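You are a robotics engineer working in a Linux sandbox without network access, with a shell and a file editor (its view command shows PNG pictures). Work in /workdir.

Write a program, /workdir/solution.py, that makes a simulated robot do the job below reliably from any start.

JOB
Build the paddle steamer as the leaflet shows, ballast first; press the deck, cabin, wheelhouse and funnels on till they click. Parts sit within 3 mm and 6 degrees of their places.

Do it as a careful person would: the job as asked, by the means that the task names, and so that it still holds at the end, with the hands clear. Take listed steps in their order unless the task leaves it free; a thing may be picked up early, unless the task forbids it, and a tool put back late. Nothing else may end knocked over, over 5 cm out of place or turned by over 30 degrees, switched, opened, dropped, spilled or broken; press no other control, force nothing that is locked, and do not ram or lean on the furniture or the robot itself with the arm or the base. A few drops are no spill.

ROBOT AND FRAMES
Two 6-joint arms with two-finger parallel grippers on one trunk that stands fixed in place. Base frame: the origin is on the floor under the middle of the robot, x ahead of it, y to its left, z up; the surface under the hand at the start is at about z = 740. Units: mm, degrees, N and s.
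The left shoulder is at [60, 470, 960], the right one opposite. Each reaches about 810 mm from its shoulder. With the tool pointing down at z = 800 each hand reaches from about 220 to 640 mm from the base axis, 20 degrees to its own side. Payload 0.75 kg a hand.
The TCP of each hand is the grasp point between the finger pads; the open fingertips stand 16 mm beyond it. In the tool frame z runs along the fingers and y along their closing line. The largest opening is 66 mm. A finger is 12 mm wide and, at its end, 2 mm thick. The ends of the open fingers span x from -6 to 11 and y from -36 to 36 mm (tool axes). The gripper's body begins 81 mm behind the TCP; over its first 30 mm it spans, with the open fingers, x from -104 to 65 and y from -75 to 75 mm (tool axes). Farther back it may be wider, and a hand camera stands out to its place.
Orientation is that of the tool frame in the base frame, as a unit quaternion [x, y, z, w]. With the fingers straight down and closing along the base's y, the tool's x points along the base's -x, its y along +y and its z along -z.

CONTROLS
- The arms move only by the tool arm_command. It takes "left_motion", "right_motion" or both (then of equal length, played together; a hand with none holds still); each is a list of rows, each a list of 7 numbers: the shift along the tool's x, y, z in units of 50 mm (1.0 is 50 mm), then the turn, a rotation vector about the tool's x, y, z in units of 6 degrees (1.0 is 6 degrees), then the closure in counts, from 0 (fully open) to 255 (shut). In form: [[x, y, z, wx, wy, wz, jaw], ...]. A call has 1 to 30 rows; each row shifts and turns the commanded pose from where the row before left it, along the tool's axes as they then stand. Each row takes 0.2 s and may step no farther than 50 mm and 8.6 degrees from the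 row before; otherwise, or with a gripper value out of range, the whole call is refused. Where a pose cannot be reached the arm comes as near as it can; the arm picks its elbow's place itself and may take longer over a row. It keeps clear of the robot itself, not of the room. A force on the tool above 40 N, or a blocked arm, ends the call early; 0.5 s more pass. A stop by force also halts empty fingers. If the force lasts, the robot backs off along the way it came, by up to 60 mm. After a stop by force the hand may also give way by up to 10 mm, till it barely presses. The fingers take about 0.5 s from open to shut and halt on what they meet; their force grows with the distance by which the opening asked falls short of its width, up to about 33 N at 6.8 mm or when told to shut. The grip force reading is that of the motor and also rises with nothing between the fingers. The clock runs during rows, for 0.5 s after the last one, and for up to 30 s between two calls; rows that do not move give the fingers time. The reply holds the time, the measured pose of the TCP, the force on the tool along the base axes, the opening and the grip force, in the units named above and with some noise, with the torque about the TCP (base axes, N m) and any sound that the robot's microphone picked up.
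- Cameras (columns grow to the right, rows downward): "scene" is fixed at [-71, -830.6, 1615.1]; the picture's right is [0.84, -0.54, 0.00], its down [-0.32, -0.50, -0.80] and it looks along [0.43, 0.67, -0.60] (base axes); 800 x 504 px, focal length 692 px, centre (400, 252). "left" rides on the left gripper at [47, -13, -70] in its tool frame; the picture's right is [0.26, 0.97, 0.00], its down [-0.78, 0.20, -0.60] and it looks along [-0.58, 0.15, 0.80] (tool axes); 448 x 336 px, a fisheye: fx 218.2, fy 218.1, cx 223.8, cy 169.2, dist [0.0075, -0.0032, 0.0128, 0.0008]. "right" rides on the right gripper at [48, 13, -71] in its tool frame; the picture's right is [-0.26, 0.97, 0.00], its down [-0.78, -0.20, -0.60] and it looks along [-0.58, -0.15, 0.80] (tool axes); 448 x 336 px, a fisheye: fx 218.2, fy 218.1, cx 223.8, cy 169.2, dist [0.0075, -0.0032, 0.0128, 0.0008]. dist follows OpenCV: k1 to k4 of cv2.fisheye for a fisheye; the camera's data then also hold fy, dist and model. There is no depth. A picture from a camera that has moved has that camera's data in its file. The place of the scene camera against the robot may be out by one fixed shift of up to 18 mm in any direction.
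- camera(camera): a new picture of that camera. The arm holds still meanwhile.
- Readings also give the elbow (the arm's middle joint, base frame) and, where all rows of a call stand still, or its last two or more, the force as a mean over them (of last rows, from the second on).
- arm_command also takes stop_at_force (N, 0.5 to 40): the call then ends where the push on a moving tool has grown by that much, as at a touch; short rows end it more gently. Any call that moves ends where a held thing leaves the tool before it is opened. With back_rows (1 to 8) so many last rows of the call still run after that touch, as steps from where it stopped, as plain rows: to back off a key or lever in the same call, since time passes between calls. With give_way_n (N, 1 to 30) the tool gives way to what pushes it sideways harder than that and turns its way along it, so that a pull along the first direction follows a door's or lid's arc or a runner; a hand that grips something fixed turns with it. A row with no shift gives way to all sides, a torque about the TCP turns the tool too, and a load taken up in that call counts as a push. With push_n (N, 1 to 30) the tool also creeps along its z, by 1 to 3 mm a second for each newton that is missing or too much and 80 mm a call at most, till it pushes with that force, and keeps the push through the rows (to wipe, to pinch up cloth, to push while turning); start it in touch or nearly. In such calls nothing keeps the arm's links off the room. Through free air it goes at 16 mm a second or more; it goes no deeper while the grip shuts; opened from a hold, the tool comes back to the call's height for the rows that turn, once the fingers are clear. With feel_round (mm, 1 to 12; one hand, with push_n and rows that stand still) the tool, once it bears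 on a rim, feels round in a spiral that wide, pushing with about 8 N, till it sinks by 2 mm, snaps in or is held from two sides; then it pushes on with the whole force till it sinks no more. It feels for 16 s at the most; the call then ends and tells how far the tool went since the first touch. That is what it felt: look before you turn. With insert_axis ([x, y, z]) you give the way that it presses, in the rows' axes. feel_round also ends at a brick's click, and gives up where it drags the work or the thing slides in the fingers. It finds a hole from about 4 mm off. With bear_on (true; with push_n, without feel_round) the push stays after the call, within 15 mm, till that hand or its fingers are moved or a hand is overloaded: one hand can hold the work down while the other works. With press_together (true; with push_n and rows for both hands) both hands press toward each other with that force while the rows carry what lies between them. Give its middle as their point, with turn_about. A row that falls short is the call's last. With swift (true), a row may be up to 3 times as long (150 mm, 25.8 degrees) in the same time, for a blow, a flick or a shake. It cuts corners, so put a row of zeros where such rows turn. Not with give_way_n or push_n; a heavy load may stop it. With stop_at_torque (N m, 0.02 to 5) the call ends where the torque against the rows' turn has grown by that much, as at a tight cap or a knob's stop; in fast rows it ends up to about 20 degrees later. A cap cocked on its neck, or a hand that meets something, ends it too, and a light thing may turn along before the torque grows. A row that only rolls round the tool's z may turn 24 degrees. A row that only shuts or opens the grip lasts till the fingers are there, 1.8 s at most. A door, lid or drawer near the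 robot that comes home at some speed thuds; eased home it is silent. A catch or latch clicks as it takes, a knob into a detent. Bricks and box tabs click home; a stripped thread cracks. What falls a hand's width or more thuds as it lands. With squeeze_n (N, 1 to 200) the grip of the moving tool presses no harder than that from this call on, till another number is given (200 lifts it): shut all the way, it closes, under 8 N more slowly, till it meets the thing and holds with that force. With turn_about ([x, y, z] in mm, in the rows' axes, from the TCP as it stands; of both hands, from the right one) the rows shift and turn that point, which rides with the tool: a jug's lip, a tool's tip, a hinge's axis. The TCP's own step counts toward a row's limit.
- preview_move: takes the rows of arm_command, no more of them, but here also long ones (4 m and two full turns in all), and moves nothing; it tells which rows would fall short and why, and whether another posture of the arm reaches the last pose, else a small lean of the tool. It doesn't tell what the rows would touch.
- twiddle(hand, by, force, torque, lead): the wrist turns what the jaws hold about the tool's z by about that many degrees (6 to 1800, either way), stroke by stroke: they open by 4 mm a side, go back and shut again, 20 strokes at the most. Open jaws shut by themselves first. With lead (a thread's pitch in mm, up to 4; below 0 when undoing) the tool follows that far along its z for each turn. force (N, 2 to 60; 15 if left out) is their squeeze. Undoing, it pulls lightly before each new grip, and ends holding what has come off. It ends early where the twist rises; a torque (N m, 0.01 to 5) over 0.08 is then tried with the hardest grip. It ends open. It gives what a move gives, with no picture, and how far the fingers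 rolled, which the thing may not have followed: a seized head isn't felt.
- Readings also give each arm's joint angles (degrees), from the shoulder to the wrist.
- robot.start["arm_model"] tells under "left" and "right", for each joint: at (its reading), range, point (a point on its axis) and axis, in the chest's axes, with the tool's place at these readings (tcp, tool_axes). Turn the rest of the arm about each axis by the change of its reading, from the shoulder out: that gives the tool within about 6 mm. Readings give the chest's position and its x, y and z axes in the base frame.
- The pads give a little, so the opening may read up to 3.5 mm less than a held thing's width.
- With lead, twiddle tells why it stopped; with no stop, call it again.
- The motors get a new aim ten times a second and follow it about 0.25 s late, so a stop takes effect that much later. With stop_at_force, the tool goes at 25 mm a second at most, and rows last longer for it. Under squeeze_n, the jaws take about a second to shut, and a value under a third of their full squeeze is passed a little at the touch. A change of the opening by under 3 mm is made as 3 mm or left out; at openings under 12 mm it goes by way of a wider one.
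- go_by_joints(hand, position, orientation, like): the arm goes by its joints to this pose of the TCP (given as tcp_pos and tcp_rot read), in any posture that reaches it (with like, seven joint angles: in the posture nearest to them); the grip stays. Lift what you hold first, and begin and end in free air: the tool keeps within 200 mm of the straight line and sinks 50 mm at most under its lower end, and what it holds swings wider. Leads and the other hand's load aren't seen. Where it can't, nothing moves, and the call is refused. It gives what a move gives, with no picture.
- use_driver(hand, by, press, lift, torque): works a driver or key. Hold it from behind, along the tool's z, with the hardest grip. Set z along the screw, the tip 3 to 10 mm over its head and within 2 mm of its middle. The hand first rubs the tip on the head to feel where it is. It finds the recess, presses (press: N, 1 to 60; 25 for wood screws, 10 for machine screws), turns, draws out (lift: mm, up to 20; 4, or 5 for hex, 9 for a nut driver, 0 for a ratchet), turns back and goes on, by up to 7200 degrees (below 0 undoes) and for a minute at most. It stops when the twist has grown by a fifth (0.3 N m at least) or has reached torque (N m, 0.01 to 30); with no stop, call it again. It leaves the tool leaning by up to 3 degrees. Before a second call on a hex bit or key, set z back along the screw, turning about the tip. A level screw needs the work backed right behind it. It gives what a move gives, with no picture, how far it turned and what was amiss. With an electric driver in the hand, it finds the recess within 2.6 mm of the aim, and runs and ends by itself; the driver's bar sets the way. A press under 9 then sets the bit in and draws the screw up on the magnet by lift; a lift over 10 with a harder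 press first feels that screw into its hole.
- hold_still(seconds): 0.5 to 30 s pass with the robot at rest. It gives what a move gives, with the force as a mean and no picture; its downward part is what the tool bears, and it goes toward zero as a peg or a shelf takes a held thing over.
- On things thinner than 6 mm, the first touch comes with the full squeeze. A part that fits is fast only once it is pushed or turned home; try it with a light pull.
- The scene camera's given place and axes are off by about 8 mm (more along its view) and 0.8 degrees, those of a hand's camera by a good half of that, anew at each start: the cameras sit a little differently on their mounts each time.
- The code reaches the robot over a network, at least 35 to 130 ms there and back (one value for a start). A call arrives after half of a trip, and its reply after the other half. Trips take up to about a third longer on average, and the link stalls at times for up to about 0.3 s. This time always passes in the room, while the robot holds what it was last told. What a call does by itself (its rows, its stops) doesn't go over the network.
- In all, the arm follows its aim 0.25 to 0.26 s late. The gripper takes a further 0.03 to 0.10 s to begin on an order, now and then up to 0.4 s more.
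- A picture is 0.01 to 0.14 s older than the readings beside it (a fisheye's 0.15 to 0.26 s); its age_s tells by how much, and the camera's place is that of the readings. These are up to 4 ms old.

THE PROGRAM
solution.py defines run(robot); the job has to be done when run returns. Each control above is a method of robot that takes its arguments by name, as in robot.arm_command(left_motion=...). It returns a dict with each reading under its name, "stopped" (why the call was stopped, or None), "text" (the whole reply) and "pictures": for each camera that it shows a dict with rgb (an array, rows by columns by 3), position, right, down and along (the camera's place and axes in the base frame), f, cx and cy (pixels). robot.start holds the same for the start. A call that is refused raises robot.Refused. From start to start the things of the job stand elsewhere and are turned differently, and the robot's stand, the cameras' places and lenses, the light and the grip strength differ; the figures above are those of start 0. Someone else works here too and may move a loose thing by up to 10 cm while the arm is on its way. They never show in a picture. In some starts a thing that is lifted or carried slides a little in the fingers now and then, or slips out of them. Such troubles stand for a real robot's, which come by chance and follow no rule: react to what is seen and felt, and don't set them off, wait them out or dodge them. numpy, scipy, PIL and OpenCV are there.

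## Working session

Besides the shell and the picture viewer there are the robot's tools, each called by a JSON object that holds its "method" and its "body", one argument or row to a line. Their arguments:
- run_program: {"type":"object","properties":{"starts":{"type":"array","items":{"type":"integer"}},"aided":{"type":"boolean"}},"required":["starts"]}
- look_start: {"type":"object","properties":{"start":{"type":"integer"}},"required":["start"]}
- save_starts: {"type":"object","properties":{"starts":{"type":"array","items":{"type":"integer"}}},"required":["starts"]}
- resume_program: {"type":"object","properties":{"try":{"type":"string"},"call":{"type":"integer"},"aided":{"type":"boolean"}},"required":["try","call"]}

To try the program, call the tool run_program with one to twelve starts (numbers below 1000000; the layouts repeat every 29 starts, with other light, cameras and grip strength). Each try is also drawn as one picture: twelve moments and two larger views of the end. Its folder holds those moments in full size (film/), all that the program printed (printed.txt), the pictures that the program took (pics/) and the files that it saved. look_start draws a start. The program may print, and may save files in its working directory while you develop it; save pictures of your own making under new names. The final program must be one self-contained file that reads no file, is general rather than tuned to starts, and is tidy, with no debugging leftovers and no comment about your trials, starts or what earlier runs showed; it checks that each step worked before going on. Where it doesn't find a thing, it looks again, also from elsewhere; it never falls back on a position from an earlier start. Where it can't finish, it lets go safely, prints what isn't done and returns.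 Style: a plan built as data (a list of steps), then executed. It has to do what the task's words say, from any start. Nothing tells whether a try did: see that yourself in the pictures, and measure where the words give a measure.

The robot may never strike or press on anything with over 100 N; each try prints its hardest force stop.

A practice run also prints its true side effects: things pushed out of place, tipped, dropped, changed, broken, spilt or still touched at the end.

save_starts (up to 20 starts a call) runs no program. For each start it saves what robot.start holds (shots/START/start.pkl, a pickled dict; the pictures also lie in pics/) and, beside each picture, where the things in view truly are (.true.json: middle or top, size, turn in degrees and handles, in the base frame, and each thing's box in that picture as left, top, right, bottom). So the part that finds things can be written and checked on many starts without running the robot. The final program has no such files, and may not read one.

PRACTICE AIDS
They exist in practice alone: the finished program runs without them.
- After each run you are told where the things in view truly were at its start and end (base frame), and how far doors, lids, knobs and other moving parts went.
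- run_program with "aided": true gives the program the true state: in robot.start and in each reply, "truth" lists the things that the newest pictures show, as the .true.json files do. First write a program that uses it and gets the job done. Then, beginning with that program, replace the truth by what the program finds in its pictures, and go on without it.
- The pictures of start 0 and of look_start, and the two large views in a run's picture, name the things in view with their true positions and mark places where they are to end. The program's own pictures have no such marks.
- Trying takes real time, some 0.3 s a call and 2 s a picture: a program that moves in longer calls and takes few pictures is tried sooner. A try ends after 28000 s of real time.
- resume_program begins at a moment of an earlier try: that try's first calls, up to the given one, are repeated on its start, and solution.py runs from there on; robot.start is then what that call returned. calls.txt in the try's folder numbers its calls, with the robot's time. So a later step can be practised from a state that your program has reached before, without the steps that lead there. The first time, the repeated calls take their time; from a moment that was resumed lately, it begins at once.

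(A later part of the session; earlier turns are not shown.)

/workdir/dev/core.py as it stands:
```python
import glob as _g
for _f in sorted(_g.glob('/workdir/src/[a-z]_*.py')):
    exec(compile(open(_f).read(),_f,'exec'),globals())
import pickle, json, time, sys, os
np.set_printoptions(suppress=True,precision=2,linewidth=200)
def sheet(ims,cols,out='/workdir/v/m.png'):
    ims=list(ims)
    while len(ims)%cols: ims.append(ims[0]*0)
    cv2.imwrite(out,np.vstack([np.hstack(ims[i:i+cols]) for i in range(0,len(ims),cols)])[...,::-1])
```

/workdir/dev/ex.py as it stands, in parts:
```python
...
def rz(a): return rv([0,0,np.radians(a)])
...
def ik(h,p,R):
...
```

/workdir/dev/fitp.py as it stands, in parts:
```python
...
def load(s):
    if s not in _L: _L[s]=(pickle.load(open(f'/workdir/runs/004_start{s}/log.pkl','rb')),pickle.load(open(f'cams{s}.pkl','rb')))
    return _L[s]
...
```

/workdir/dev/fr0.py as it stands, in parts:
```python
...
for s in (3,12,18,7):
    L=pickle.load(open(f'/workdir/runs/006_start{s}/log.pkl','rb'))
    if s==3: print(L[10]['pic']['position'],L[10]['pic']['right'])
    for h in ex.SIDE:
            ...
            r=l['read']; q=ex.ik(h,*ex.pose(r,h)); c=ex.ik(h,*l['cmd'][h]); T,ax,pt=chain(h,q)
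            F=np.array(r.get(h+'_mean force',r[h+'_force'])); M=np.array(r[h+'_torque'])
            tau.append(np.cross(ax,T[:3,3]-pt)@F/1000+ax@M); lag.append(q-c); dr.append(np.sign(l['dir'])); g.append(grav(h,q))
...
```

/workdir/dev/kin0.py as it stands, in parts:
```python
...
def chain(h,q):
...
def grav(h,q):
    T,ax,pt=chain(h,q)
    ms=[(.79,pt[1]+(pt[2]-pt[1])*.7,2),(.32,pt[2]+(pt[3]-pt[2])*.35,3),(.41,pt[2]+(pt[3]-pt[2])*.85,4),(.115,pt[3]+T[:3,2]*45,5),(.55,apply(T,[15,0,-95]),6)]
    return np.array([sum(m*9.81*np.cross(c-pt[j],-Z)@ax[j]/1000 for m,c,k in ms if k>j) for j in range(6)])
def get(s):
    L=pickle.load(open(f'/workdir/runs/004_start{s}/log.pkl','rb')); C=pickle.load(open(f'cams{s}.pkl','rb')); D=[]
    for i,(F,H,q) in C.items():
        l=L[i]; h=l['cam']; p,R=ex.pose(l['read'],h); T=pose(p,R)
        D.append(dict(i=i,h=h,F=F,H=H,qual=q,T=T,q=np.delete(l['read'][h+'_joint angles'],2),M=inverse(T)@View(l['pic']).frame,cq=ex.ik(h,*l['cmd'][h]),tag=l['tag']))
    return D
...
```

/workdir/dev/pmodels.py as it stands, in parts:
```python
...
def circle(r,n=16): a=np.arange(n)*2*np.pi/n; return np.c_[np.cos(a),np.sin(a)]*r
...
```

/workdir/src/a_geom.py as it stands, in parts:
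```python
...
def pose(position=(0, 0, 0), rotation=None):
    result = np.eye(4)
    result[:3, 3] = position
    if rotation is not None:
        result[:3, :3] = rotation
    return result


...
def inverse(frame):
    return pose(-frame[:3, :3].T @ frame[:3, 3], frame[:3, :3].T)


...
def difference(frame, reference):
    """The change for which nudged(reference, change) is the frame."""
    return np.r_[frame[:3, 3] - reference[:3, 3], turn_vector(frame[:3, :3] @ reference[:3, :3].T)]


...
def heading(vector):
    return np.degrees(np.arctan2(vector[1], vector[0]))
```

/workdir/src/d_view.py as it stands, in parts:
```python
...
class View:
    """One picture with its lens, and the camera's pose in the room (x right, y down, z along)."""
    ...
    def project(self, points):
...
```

```bash
cd /workdir/dev; export OMP_NUM_THREADS=1 OPENBLAS_NUM_THREADS=1; python3 - <<'EOF'
from kin0 import *
for s,h in ((18,'left'),):
    L=pickle.load(open(f'/workdir/runs/006_start{s}/log.pkl','rb'))
    print(repr(L[10]['pic']['position'].tolist()),L[10]['pic']['right'].tolist(), L[10]['read'].keys())
    for l in [l for l in L if l['tag']=='cal' and l['cam']==h]:
        r=l['read']; q=np.delete(r[h+'_joint angles'],2); c=ex.ik(h,*l['cmd'][h]); T,ax,pt=chain(h,q)
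        F=np.array(r.get(h+'_mean force',r[h+'_force'])); M=np.array(r[h+'_torque'])
        print(q.round(0),np.sign(l['dir']).astype(int),q-c,np.cross(ax,T[:3,3]-pt)@F/1000+ax@M)
EOF
```

```text
[249.3, 241.9, 896.3] [-0.2607, 0.9653, 0.0157] dict_keys(['stopped', 'text', 'time', 'left_tcp_pos', 'left_tcp_rot', 'left_force', 'left_mean force', 'left_torque', 'left_finger_gap', 'left_finger_force', 'left_joint angles', 'left_elbow', 'right_tcp_pos', 'right_tcp_rot', 'right_force', 'right_mean force', 'right_torque', 'right_finger_gap', 'right_finger_force', 'right_joint angles', 'right_elbow', "left joints allow a turn about the tool's z of", 'chest position', 'chest axes'])
[40. 40. 69. 13. 69. 43.] [ 1 -1  1  1  1 -1] [-0.33  2.11 -0.1  -0.25  0.2   0.32] [-0.21 -0.15 -1.24 -0.03 -0.98 -0.01]
[40. 38. 70. 14. 69. 42.] [-1  1 -1 -1 -1  1] [ 0.27  0.51  1.    0.15  0.1  -0.58] [ 0.22  0.27  1.13 -0.03  0.8   0.01]
[ 57.  30.  94. -20.  30.  88.] [-1  1  1 -1 -1 -1] [ 0.16  0.62 -0.13  0.76  0.32 -0.84] [ 0.17 -0.67 -0.58 -0.03 -0.19 -0.01]
[  41.   59.   35.   -5.   82. -115.] [ 1  1 -1  1 -1 -1] [-0.44  0.61  1.05  0.14 -0.14  0.02] [-0.17  0.41  0.95 -0.05  0.93  0.02]
[  41.   61.   35.   -5.   82. -115.] [-1 -1  1 -1  1  1] [ 0.16  2.11  0.75  0.24 -0.44 -0.58] [ 0.01 -0.59 -1.46 -0.01 -1.43 -0.05]
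[  53.   57.   42.  -17.   71. -152.] [-1  1  1 -1 -1 -1] [ 0.36  1.06 -0.68  0.04  0.51  0.05] [ 0.05 -0.46 -0.42  0.02 -0.2   0.08]
[  46.   50.   55.  -18.   53. -117.] [-1  1  1  1 -1  1] [ 0.15  0.55  0.66 -0.15 -0.43 -0.46] [ 0.12 -0.78 -0.61 -0.07 -0.21 -0.03]
[  46.   52.   55.  -17.   54. -117.] [ 1 -1 -1 -1  1 -1] [-0.35  2.35  0.76  0.25  0.07  0.14] [-0.03  0.84  0.53  0.1   0.13  0.03]
[37. 37. 91. 58. 36. 73.] [-1  1 -1 -1 -1  1] [ 0.21  0.72  0.68 -0.2   0.07  0.03] [ 0.52  0.02  0.84 -0.1   0.55  0.03]
[ 38.  50.  51.  11.  82. -58.] [-1 -1  1  1  1 -1] [ 0.31  2.67 -0.45 -0.34  0.28  0.17] [-0.06 -0.23 -1.24  0.04 -1.13  0.02]
[ 37.  49.  52.  11.  83. -58.] [ 1  1 -1 -1 -1  1] [-0.39  1.17  0.15  0.06  0.58 -0.23] [ 0.17  0.56  1.48 -0.05  1.22 -0.03]
[ 40.  39.  75.  12.  61. -11.] [-1 -1 -1 -1 -1 -1] [0.28 2.51 0.22 0.   0.29 0.24] [-0.03  0.43 -0.06  0.01 -0.22  0.04]
[ 54.  46.  62. -18.  56. 153.] [ 1  1 -1 -1  1 -1] [-0.57  1.1   0.43  0.49  0.12 -0.13] [-0.52  0.26  1.23  0.07  0.93  0.05]
[ 55.  47.  62. -18.  56. 153.] [-1 -1  1  1 -1  1] [ 0.23  2.2   0.43 -0.11 -0.28 -0.03] [ 0.59 -0.03 -1.17  0.03 -1.02 -0.02]
[ 58.  58.  42. -13.  74. 118.] [ 1 -1  1  1  1  1] [-0.49  3.01 -0.79 -0.1   0.33 -0.54] [ 0.14 -0.49 -1.43 -0.11 -1.33 -0.06]
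[34. 32. 96. 53. 47. 15.] [ 1  1 -1 -1  1 -1] [-0.27  0.73  0.67 -0.29  0.18  0.03] [ 0.3  -0.09  0.81 -0.16  0.49  0.  ]
[34. 33. 96. 54. 47. 14.] [-1 -1  1  1 -1  1] [ 0.33  2.13 -0.13 -0.19  0.08 -0.47] [-0.28  0.12 -0.89  0.12 -0.56 -0.06]
[56. 62. 36. -6. 76. 79.] [-1 -1 -1 -1 -1  1] [ 0.12  2.88 -0.36  0.34  0.83 -0.34] [ 0.25  0.8   0.53  0.1   0.17 -0.02]
[ 37.  37.  78.  29.  41. 134.] [-1  1  1 -1 -1  1] [ 0.13  0.74 -0.17 -0.36  0.3   0.04] [-0.12 -0.78 -0.51  0.06 -0.11 -0.01]
[ 36.  39.  79.  29.  40. 134.] [ 1 -1 -1  1  1 -1] [-0.37  2.44  0.83 -0.36 -0.1   0.04] [-0.14  0.81  0.62 -0.15  0.13 -0.01]
[42. 50. 55.  7. 75.  8.] [ 1  1  1 -1 -1  1] [-0.28  1.18 -0.94 -0.11  0.46 -0.22] [-0.1  -0.63 -0.46  0.   -0.11 -0.05]
[ 17.  58.  31.   0.  84. 122.] [-1  1  1  1  1 -1] [ 0.26  1.1  -0.39 -0.21  0.42  0.22] [0.2  0.03 0.45 0.06 0.57 0.03]
[ 16.  60.  30.   1.  85. 121.] [ 1 -1 -1 -1 -1  1] [-0.44  3.5  -1.69 -0.01  1.52 -0.18] [-0.06  0.87  0.58 -0.02  0.19 -0.02]
[ 14.  40.  65.  -1.  64. 119.] [ 1 -1  1 -1  1  1] [-0.37  2.27 -0.    0.15 -0.23 -0.2 ] [-0.05 -0.15 -1.29 -0.03 -1.04 -0.  ]
[ 27.  15. 112. -14.  41.  60.] [-1 -1 -1  1 -1 -1] [ 0.51  1.83  0.6  -0.38  0.58  0.52] [0.16 0.72 0.67 0.12 0.16 0.03]
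[ 26.  13. 112. -13.  40.  60.] [ 1  1  1 -1  1  1] [-0.49  0.43  0.1   0.12 -0.42 -0.18] [-0.11 -0.38 -0.44 -0.06 -0.14 -0.03]
[ 14.  20. 104.   7.  40.  30.] [-1  1  1  1  1 -1] [ 0.43  0.69 -0.3  -0.49  0.34  0.62] [ 0.15 -0.52 -0.42  0.04 -0.15 -0.  ]
[  9.  11. 116. -12.  32. -23.] [ 1  1  1 -1 -1  1] [-0.16  0.63 -0.22 -0.35  0.29  0.47] [-0.04 -0.58 -0.57  0.03 -0.16  0.06]
[ 10.  12. 117. -13.  32. -23.] [-1 -1 -1  1  1 -1] [ 0.44  1.43  0.78 -0.45  0.29  0.27] [0.07 1.   0.87 0.09 0.23 0.03]
[15. 39. 66. 13. 76. 57.] [-1  1 -1 -1  1 -1] [ 0.39  0.85  0.56 -0.13  0.11  0.39] [ 0.35  0.53  1.36  0.02  0.9  -0.  ]
[17. 33. 84. -6. 66. 42.] [-1 -1  1 -1 -1 -1] [ 0.21  2.21 -0.45  0.32  0.53  0.27] [ 0.06 -0.02 -1.07  0.01 -0.76  0.03]
[16. 31. 86. -7. 65. 41.] [ 1  1 -1  1  1  1] [-0.39  0.51  1.15 -0.18 -0.17 -0.23] [-0.13  0.38  1.04 -0.05  0.59 -0.03]
[ -3.  45.  54.   4.  82. -93.] [-1 -1 -1  1 -1 -1] [ 0.53  2.37  0.19 -0.3   0.44  0.58] [ 0.21  0.37 -0.11  0.06 -0.28  0.01]
```

```bash
cd /workdir/dev; export OMP_NUM_THREADS=1 OPENBLAS_NUM_THREADS=1; cat > fr0.py <<'EOF'
from kin0 import *
import matplotlib; matplotlib.use('Agg'); import matplotlib.pyplot as plt
fig,ax_=plt.subplots(2,3,figsize=(16,9)); ax_=ax_.ravel()
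for s,mk in zip((3,12,18,7),'o^sx'):
    L=pickle.load(open(f'/workdir/runs/006_start{s}/log.pkl','rb'))
    for h in ex.SIDE:
        for l in [l for l in L if l['tag']=='cal' and l['cam']==h]:
            r=l['read']; q=np.delete(r[h+'_joint angles'],2); c=ex.ik(h,*l['cmd'][h]); g=grav(h,q)
            if q[2]<45: continue
            for j in range(6): ax_[j].plot(g[j] if j else q[1],(q-c)[j],mk,color='r' if l['dir'][j]>0 else 'b',ms=4)
plt.tight_layout(); plt.savefig('/workdir/v/m.png',dpi=80)
EOF
python3 fr0.py
```

```text
Traceback (most recent call last):
  File "/workdir/dev/fr0.py", line 2, in <module>
    import matplotlib; matplotlib.use('Agg'); import matplotlib.pyplot as plt
    ^^^^^^^^^^^^^^^^^
ModuleNotFoundError: No module named 'matplotlib'
```

View /workdir/v/m.png

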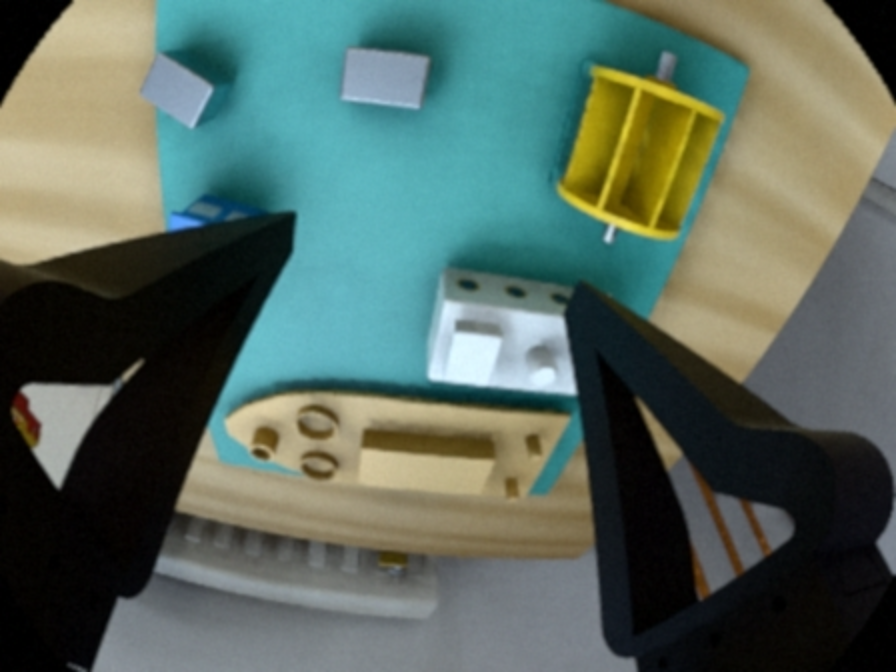

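```bash
cd /workdir/dev; export OMP_NUM_THREADS=1 OPENBLAS_NUM_THREADS=1; cat >> core.py <<'EOF'
def plot(series,title='',w=500,h=380,line=False):
    """series: list of (x,y,colour)"""
    im=np.full((h,w,3),255,'u1'); xs=np.concatenate([np.ravel(s[0]) for s in series]); ys=np.concatenate([np.ravel(s[1]) for s in series])
    x0,x1,y0,y1=xs.min(),xs.max()+1e-9,ys.min(),ys.max()+1e-9; f=lambda x,y:(int(45+(x-x0)/(x1-x0)*(w-55)),int(h-25-(y-y0)/(y1-y0)*(h-45)))
    for t in np.linspace(0,1,5):
        a=f(x0+t*(x1-x0),y0); b=f(x0,y0+t*(y1-y0)); cv2.line(im,a,(a[0],20),(225,)*3); cv2.line(im,b,(w-10,b[1]),(225,)*3)
        cv2.putText(im,f'{x0+t*(x1-x0):.3g}',(a[0]-18,h-8),0,.4,0); cv2.putText(im,f'{y0+t*(y1-y0):.2f}',(1,b[1]+4),0,.4,0)
    for x,y,c in series:
        P=[f(a,b) for a,b in zip(np.ravel(x),np.ravel(y))]
        for p in P: cv2.circle(im,p,2,c,-1)
        if line: cv2.polylines(im,[np.array(P)],False,c)
    cv2.putText(im,title,(50,14),0,.5,0); return im
EOF
cat > fr0.py <<'EOF'
from kin0 import *
S=[[] for _ in range(6)]
for s,mk in zip((3,12,18,7),'o^sx'):
    L=pickle.load(open(f'/workdir/runs/006_start{s}/log.pkl','rb'))
    for h in ex.SIDE:
        for l in [l for l in L if l['tag']=='cal' and l['cam']==h]:
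            r=l['read']; q=np.delete(r[h+'_joint angles'],2); c=ex.ik(h,*l['cmd'][h]); g=grav(h,q)
            if q[2]<45: continue
            for j in range(6): S[j].append(([g[j] if j else q[1]],[(q-c)[j]],(255,0,0) if l['dir'][j]>0 else (0,0,255)))
sheet([plot(s,f'joint {j}') for j,s in enumerate(S)],3)
EOF
python3 fr0.py
```

```text
(no output)
```

View /workdir/v/m.png

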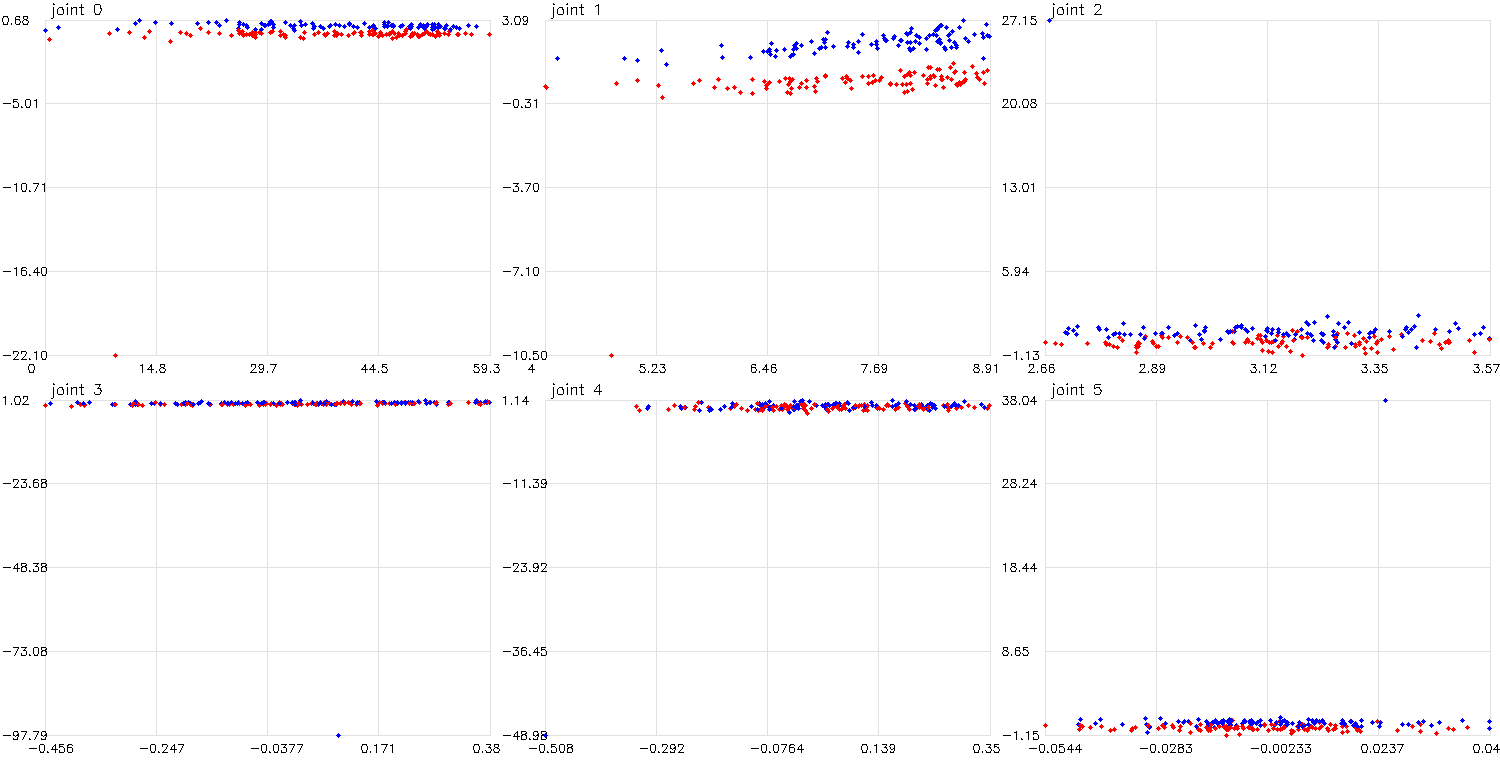

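```bash
cd /workdir/dev; export OMP_NUM_THREADS=1 OPENBLAS_NUM_THREADS=1; sed -i 's/if q\[2\]<45: continue/if q[2]<45 or abs(q-c).max()>6: continue/' fr0.py; python3 fr0.py
```

```text
(no output)
```

View /workdir/v/m.png

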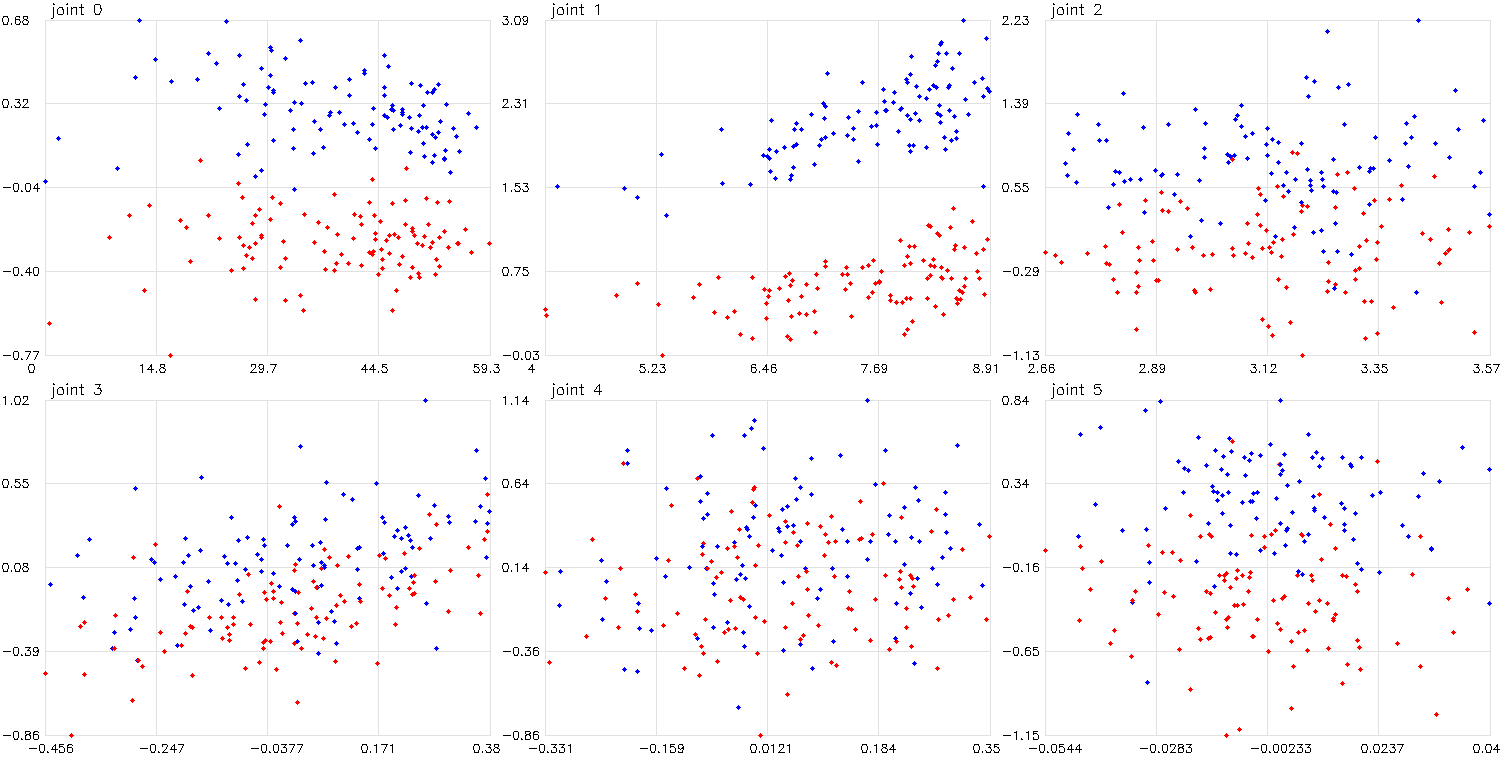

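```bash
cd /workdir/dev; export OMP_NUM_THREADS=1 OPENBLAS_NUM_THREADS=1; cat > fr1.py <<'EOF'
from kin0 import *
for s in (3,12,18,7):
    L=pickle.load(open(f'/workdir/runs/006_start{s}/log.pkl','rb'))
    for h in ex.SIDE:
        A=[];b=[]
        for l in [l for l in L if l['tag']=='cal' and l['cam']==h]:
            r=l['read']; q=np.delete(r[h+'_joint angles'],2); c=ex.ik(h,*l['cmd'][h]); g=grav(h,q); d=np.sign(l['dir'])
            if q[2]<40 or abs(q-c).max()>6: continue
            T,ax,pt=chain(h,q); J=np.vstack([np.radians(np.cross(ax,T[:3,3]-pt)).T,ax.T])
            e=difference(pose(*ex.pose(r,h)),pose(*l['cmd'][h]))
            Ra=ex.rz(heading(T[:3,3]-pt[0])).T; Rb=np.kron(np.eye(2),Ra)
            f=np.ones(6); f[1]=g[1]/7
            A.append(Rb@np.c_[J*g,-J*d*f]); b.append(Rb@e)
        A,b=np.array(A),np.array(b); w=np.array([1,1,1,3,3,3.])
        Aw=(A*w[:,None]).reshape(-1,12); x=np.linalg.solve(Aw.T@Aw+np.diag([1,0,0,1,1,1e3]+[0]*6),Aw.T@(b*w).ravel())
        print(s,h,'sag',x[1:5],'db',x[6:],'res',(b-A@x).std(0),'mean',(b-A@x).mean(0))
EOF
python3 fr1.py
```

```text
3 left sag [0.19 0.14 0.67 0.18] db [0.26 0.71 0.45 0.13 0.01 0.21] res [0.89 0.95 1.02 0.12 0.19 0.12] mean [ 0.03  0.1  -0.09  0.02 -0.03 -0.03]
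3 right sag [0.17 0.18 0.54 0.26] db [0.31 0.69 0.43 0.11 0.1  0.3 ] res [1.02 0.97 1.62 0.13 0.16 0.12] mean [-0.05  0.23 -0.03 -0.09 -0.   -0.04]
12 left sag [0.18 0.16 0.56 0.19] db [0.26 0.68 0.49 0.13 0.07 0.27] res [0.7  0.98 0.87 0.1  0.15 0.12] mean [ 0.03  0.08  0.04 -0.01  0.06  0.06]
12 right sag [0.17 0.18 0.73 0.28] db [0.29 0.74 0.4  0.08 0.15 0.25] res [0.74 0.66 0.85 0.15 0.12 0.16] mean [-0.13  0.29 -0.05 -0.02 -0.07 -0.04]
18 left sag [0.18 0.14 0.7  0.16] db [0.32 0.67 0.46 0.11 0.04 0.19] res [0.91 0.76 0.98 0.13 0.16 0.18] mean [ 0.21  0.52 -0.08  0.07  0.08  0.03]
18 right sag [ 0.16  0.15  0.53 -0.34] db [0.25 0.69 0.42 0.13 0.02 0.27] res [0.79 0.93 1.13 0.15 0.17 0.12] mean [ 0.22  0.33  0.4  -0.09  0.29 -0.01]
7 left sag [0.16 0.18 0.24 0.34] db [0.31 0.69 0.43 0.14 0.07 0.35] res [1.13 1.03 1.16 0.14 0.17 0.1 ] mean [ 0.11  0.52  0.09 -0.01  0.11 -0.04]
7 right sag [0.18 0.17 0.08 0.37] db [0.23 0.66 0.36 0.07 0.11 0.32] res [1.01 0.95 1.48 0.19 0.22 0.12] mean [ 0.09 -0.25  0.13  0.05  0.12  0.01]
```

```bash
cd /workdir/dev; export OMP_NUM_THREADS=1 OPENBLAS_NUM_THREADS=1; python3 - <<'EOF'
from core import *
L=[l for l in pickle.load(open('/workdir/runs/006_start18/log.pkl','rb')) if l['tag']=='jaw']
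print([l['read'][l['cam']+'_finger_gap'] for l in L])
ims=[]
for i in (0,4,7,13):
    im=cv2.resize((255*(L[i]['pic']['rgb']/255.)**.45).astype('u1'),None,fx=2,fy=2,interpolation=cv2.INTER_CUBIC)
    for x in range(0,448,50): cv2.line(im,(2*x,0),(2*x,8),(255,0,0)); cv2.putText(im,str(x),(2*x,20),0,.4,(255,0,0))
    for y in range(0,336,50): cv2.line(im,(0,2*y),(8,2*y),(255,0,0)); cv2.putText(im,str(y),(10,2*y+4),0,.4,(255,0,0))
    ims.append(im)
sheet(ims,2)
EOF
```

```text
[66.0, 50.1, 35.1, 24.9, 17.1, 9.9, 2.1, 66.0, 50.1, 35.1, 24.9, 17.1, 9.9, 2.1]
```

View /workdir/v/m.png

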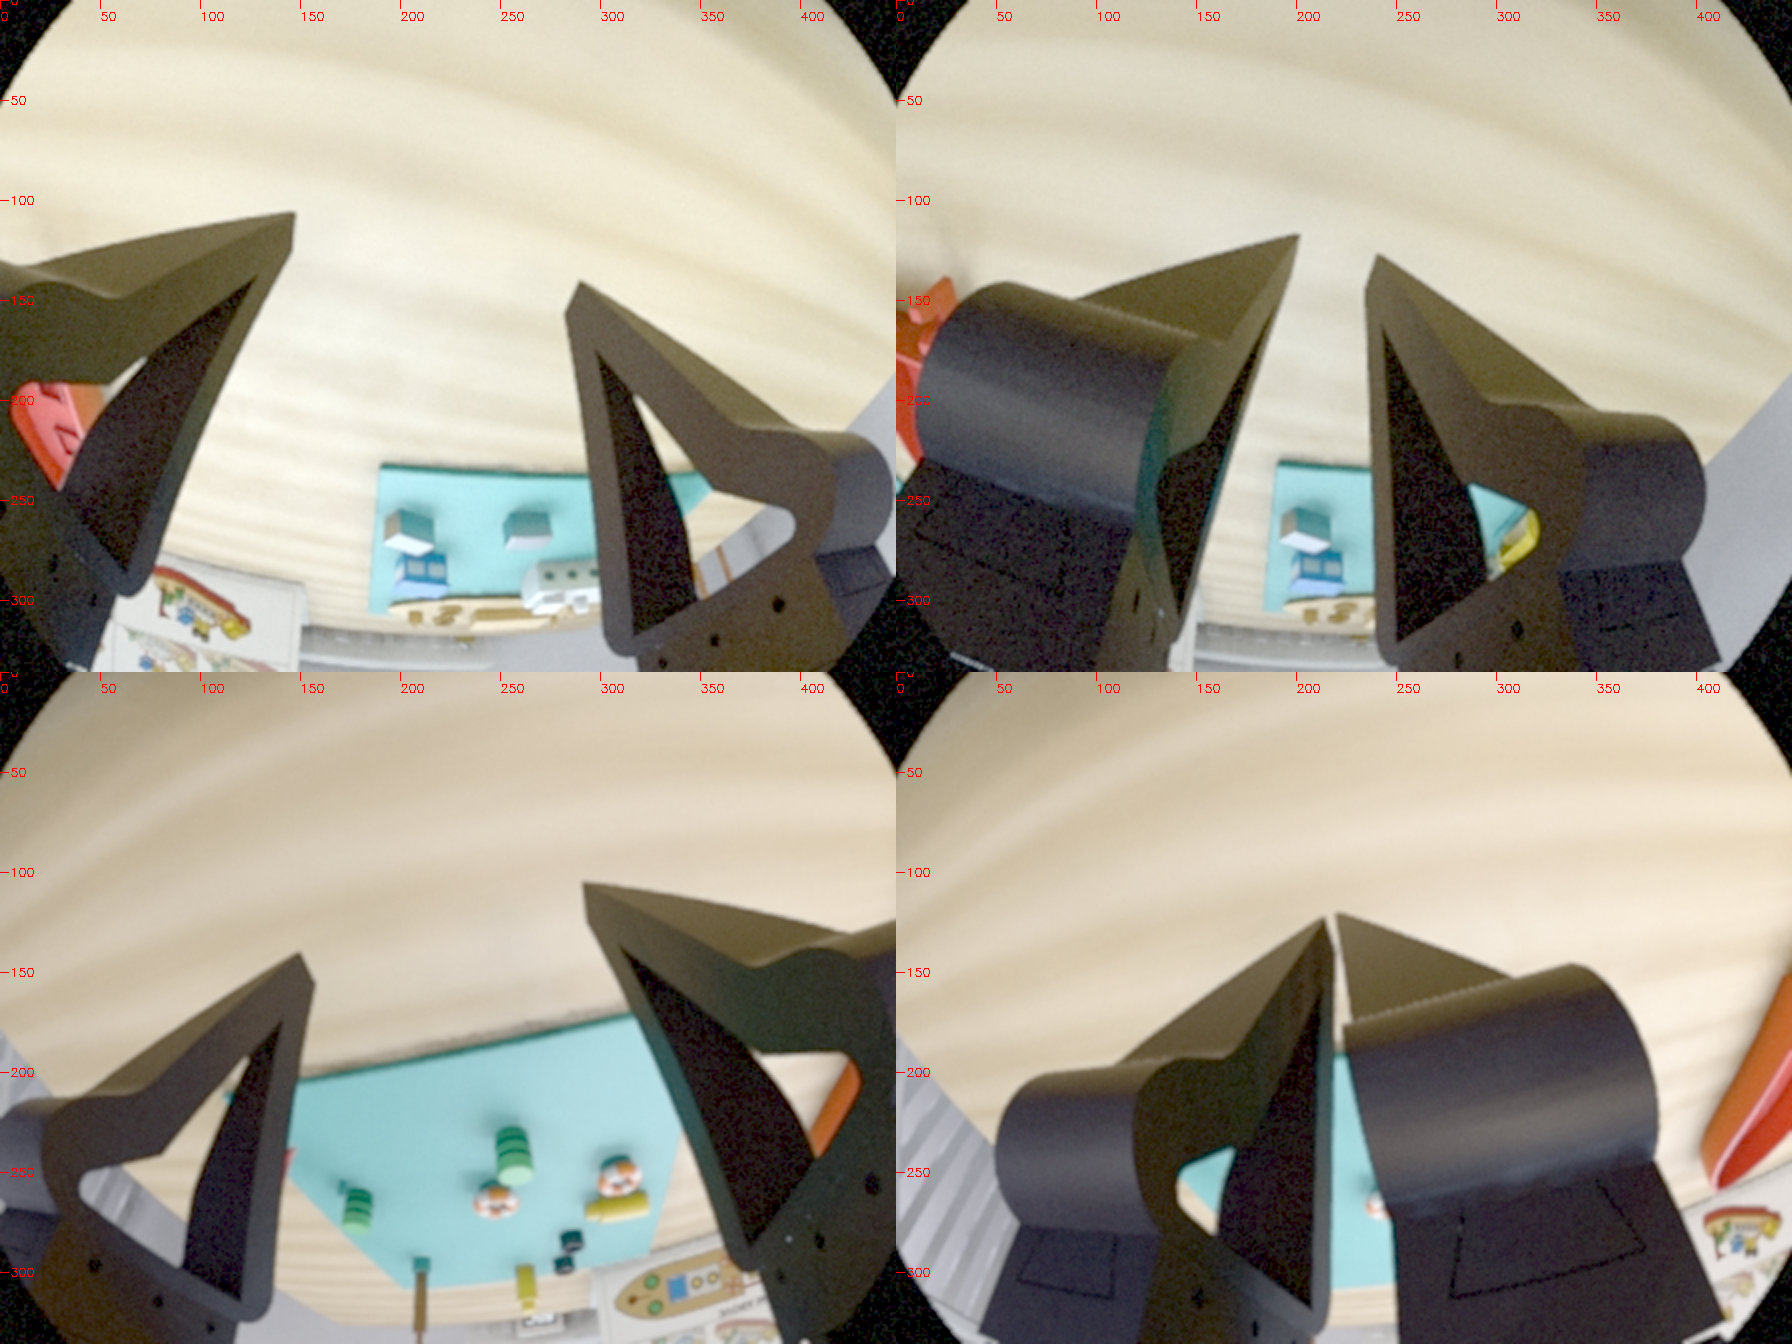

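```bash
cd /workdir/dev; export OMP_NUM_THREADS=1 OPENBLAS_NUM_THREADS=1; python3 - <<'EOF'
from core import *
import ex
from scipy.optimize import least_squares
L=[l for l in pickle.load(open('/workdir/runs/006_start18/log.pkl','rb')) if l['tag']=='jaw']
def view(l):
    v=View(l['pic']); v.frame=inverse(pose(*ex.pose(l['read'],l['cam'])))@v.frame; return v
V={66:view(L[0]),17.1:view(L[4])}
print(V[66].frame)
pts=dict(tipU=[(66,-1,147,106),(66,1,290,141),(17.1,-1,201,117),(17.1,1,241,127)],tipL=[(66,-1,146,125),(66,1,283,158),(17.1,1,235,145)],
 kin=[(66,-1,58,149),(66,1,366,213),(17.1,1,293,201),(17.1,-1,160,171)],low=[(66,-1,68,295),(66,1,305,322),(17.1,1,243,325),(17.1,-1,139,321)],
 kend=[(66,1,407,277),(17.1,1,331,285),(17.1,-1,118,263)],kendo=[(66,1,438,273),(17.1,1,393,280),(17.1,-1,15,230)],kout=[(66,1,398,214),(17.1,1,346,203)])
for n,o in pts.items():
    r=least_squares(lambda p:np.concatenate([V[g].project(np.array([p[0],s*(g/2+p[1]),p[2]]))-(u,v) for g,s,u,v in o]),[0,0,-10.]); print(n,r.x,r.fun)
EOF
```

```text
[[  0.26  -0.78  -0.58  47.73]
 [  0.97   0.21   0.15 -11.83]
 [  0.    -0.6    0.8  -72.09]
 [  0.     0.     0.     1.  ]]
tipU [ 4.38  3.35 27.35] [ 6.29  1.17  0.27 -1.06  0.02  0.91  6.36  1.94]
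tipL [-4.45  2.09 23.32] [ 5.64  1.73  0.52 -1.16  5.37  1.95]
kin [ 15.77   9.8  -33.59] [11.09  1.92  0.4  -1.75 11.38  1.09 -0.38  2.72]
low [-33.78  11.69 -53.61] [ 7.83  1.94  0.63  2.36  7.96  3.26  1.06 -4.6 ]
kend [ 15.4   11.49 -56.89] [-5.27 -1.1   5.54  0.13  1.43  1.14]
kendo [ 15.44  32.59 -57.43] [-2.86 -1.19  3.19  0.53  0.62  0.58]
kout [ 21.13  18.2  -38.05] [ 0.23 -1.66 -0.2   1.33]
```

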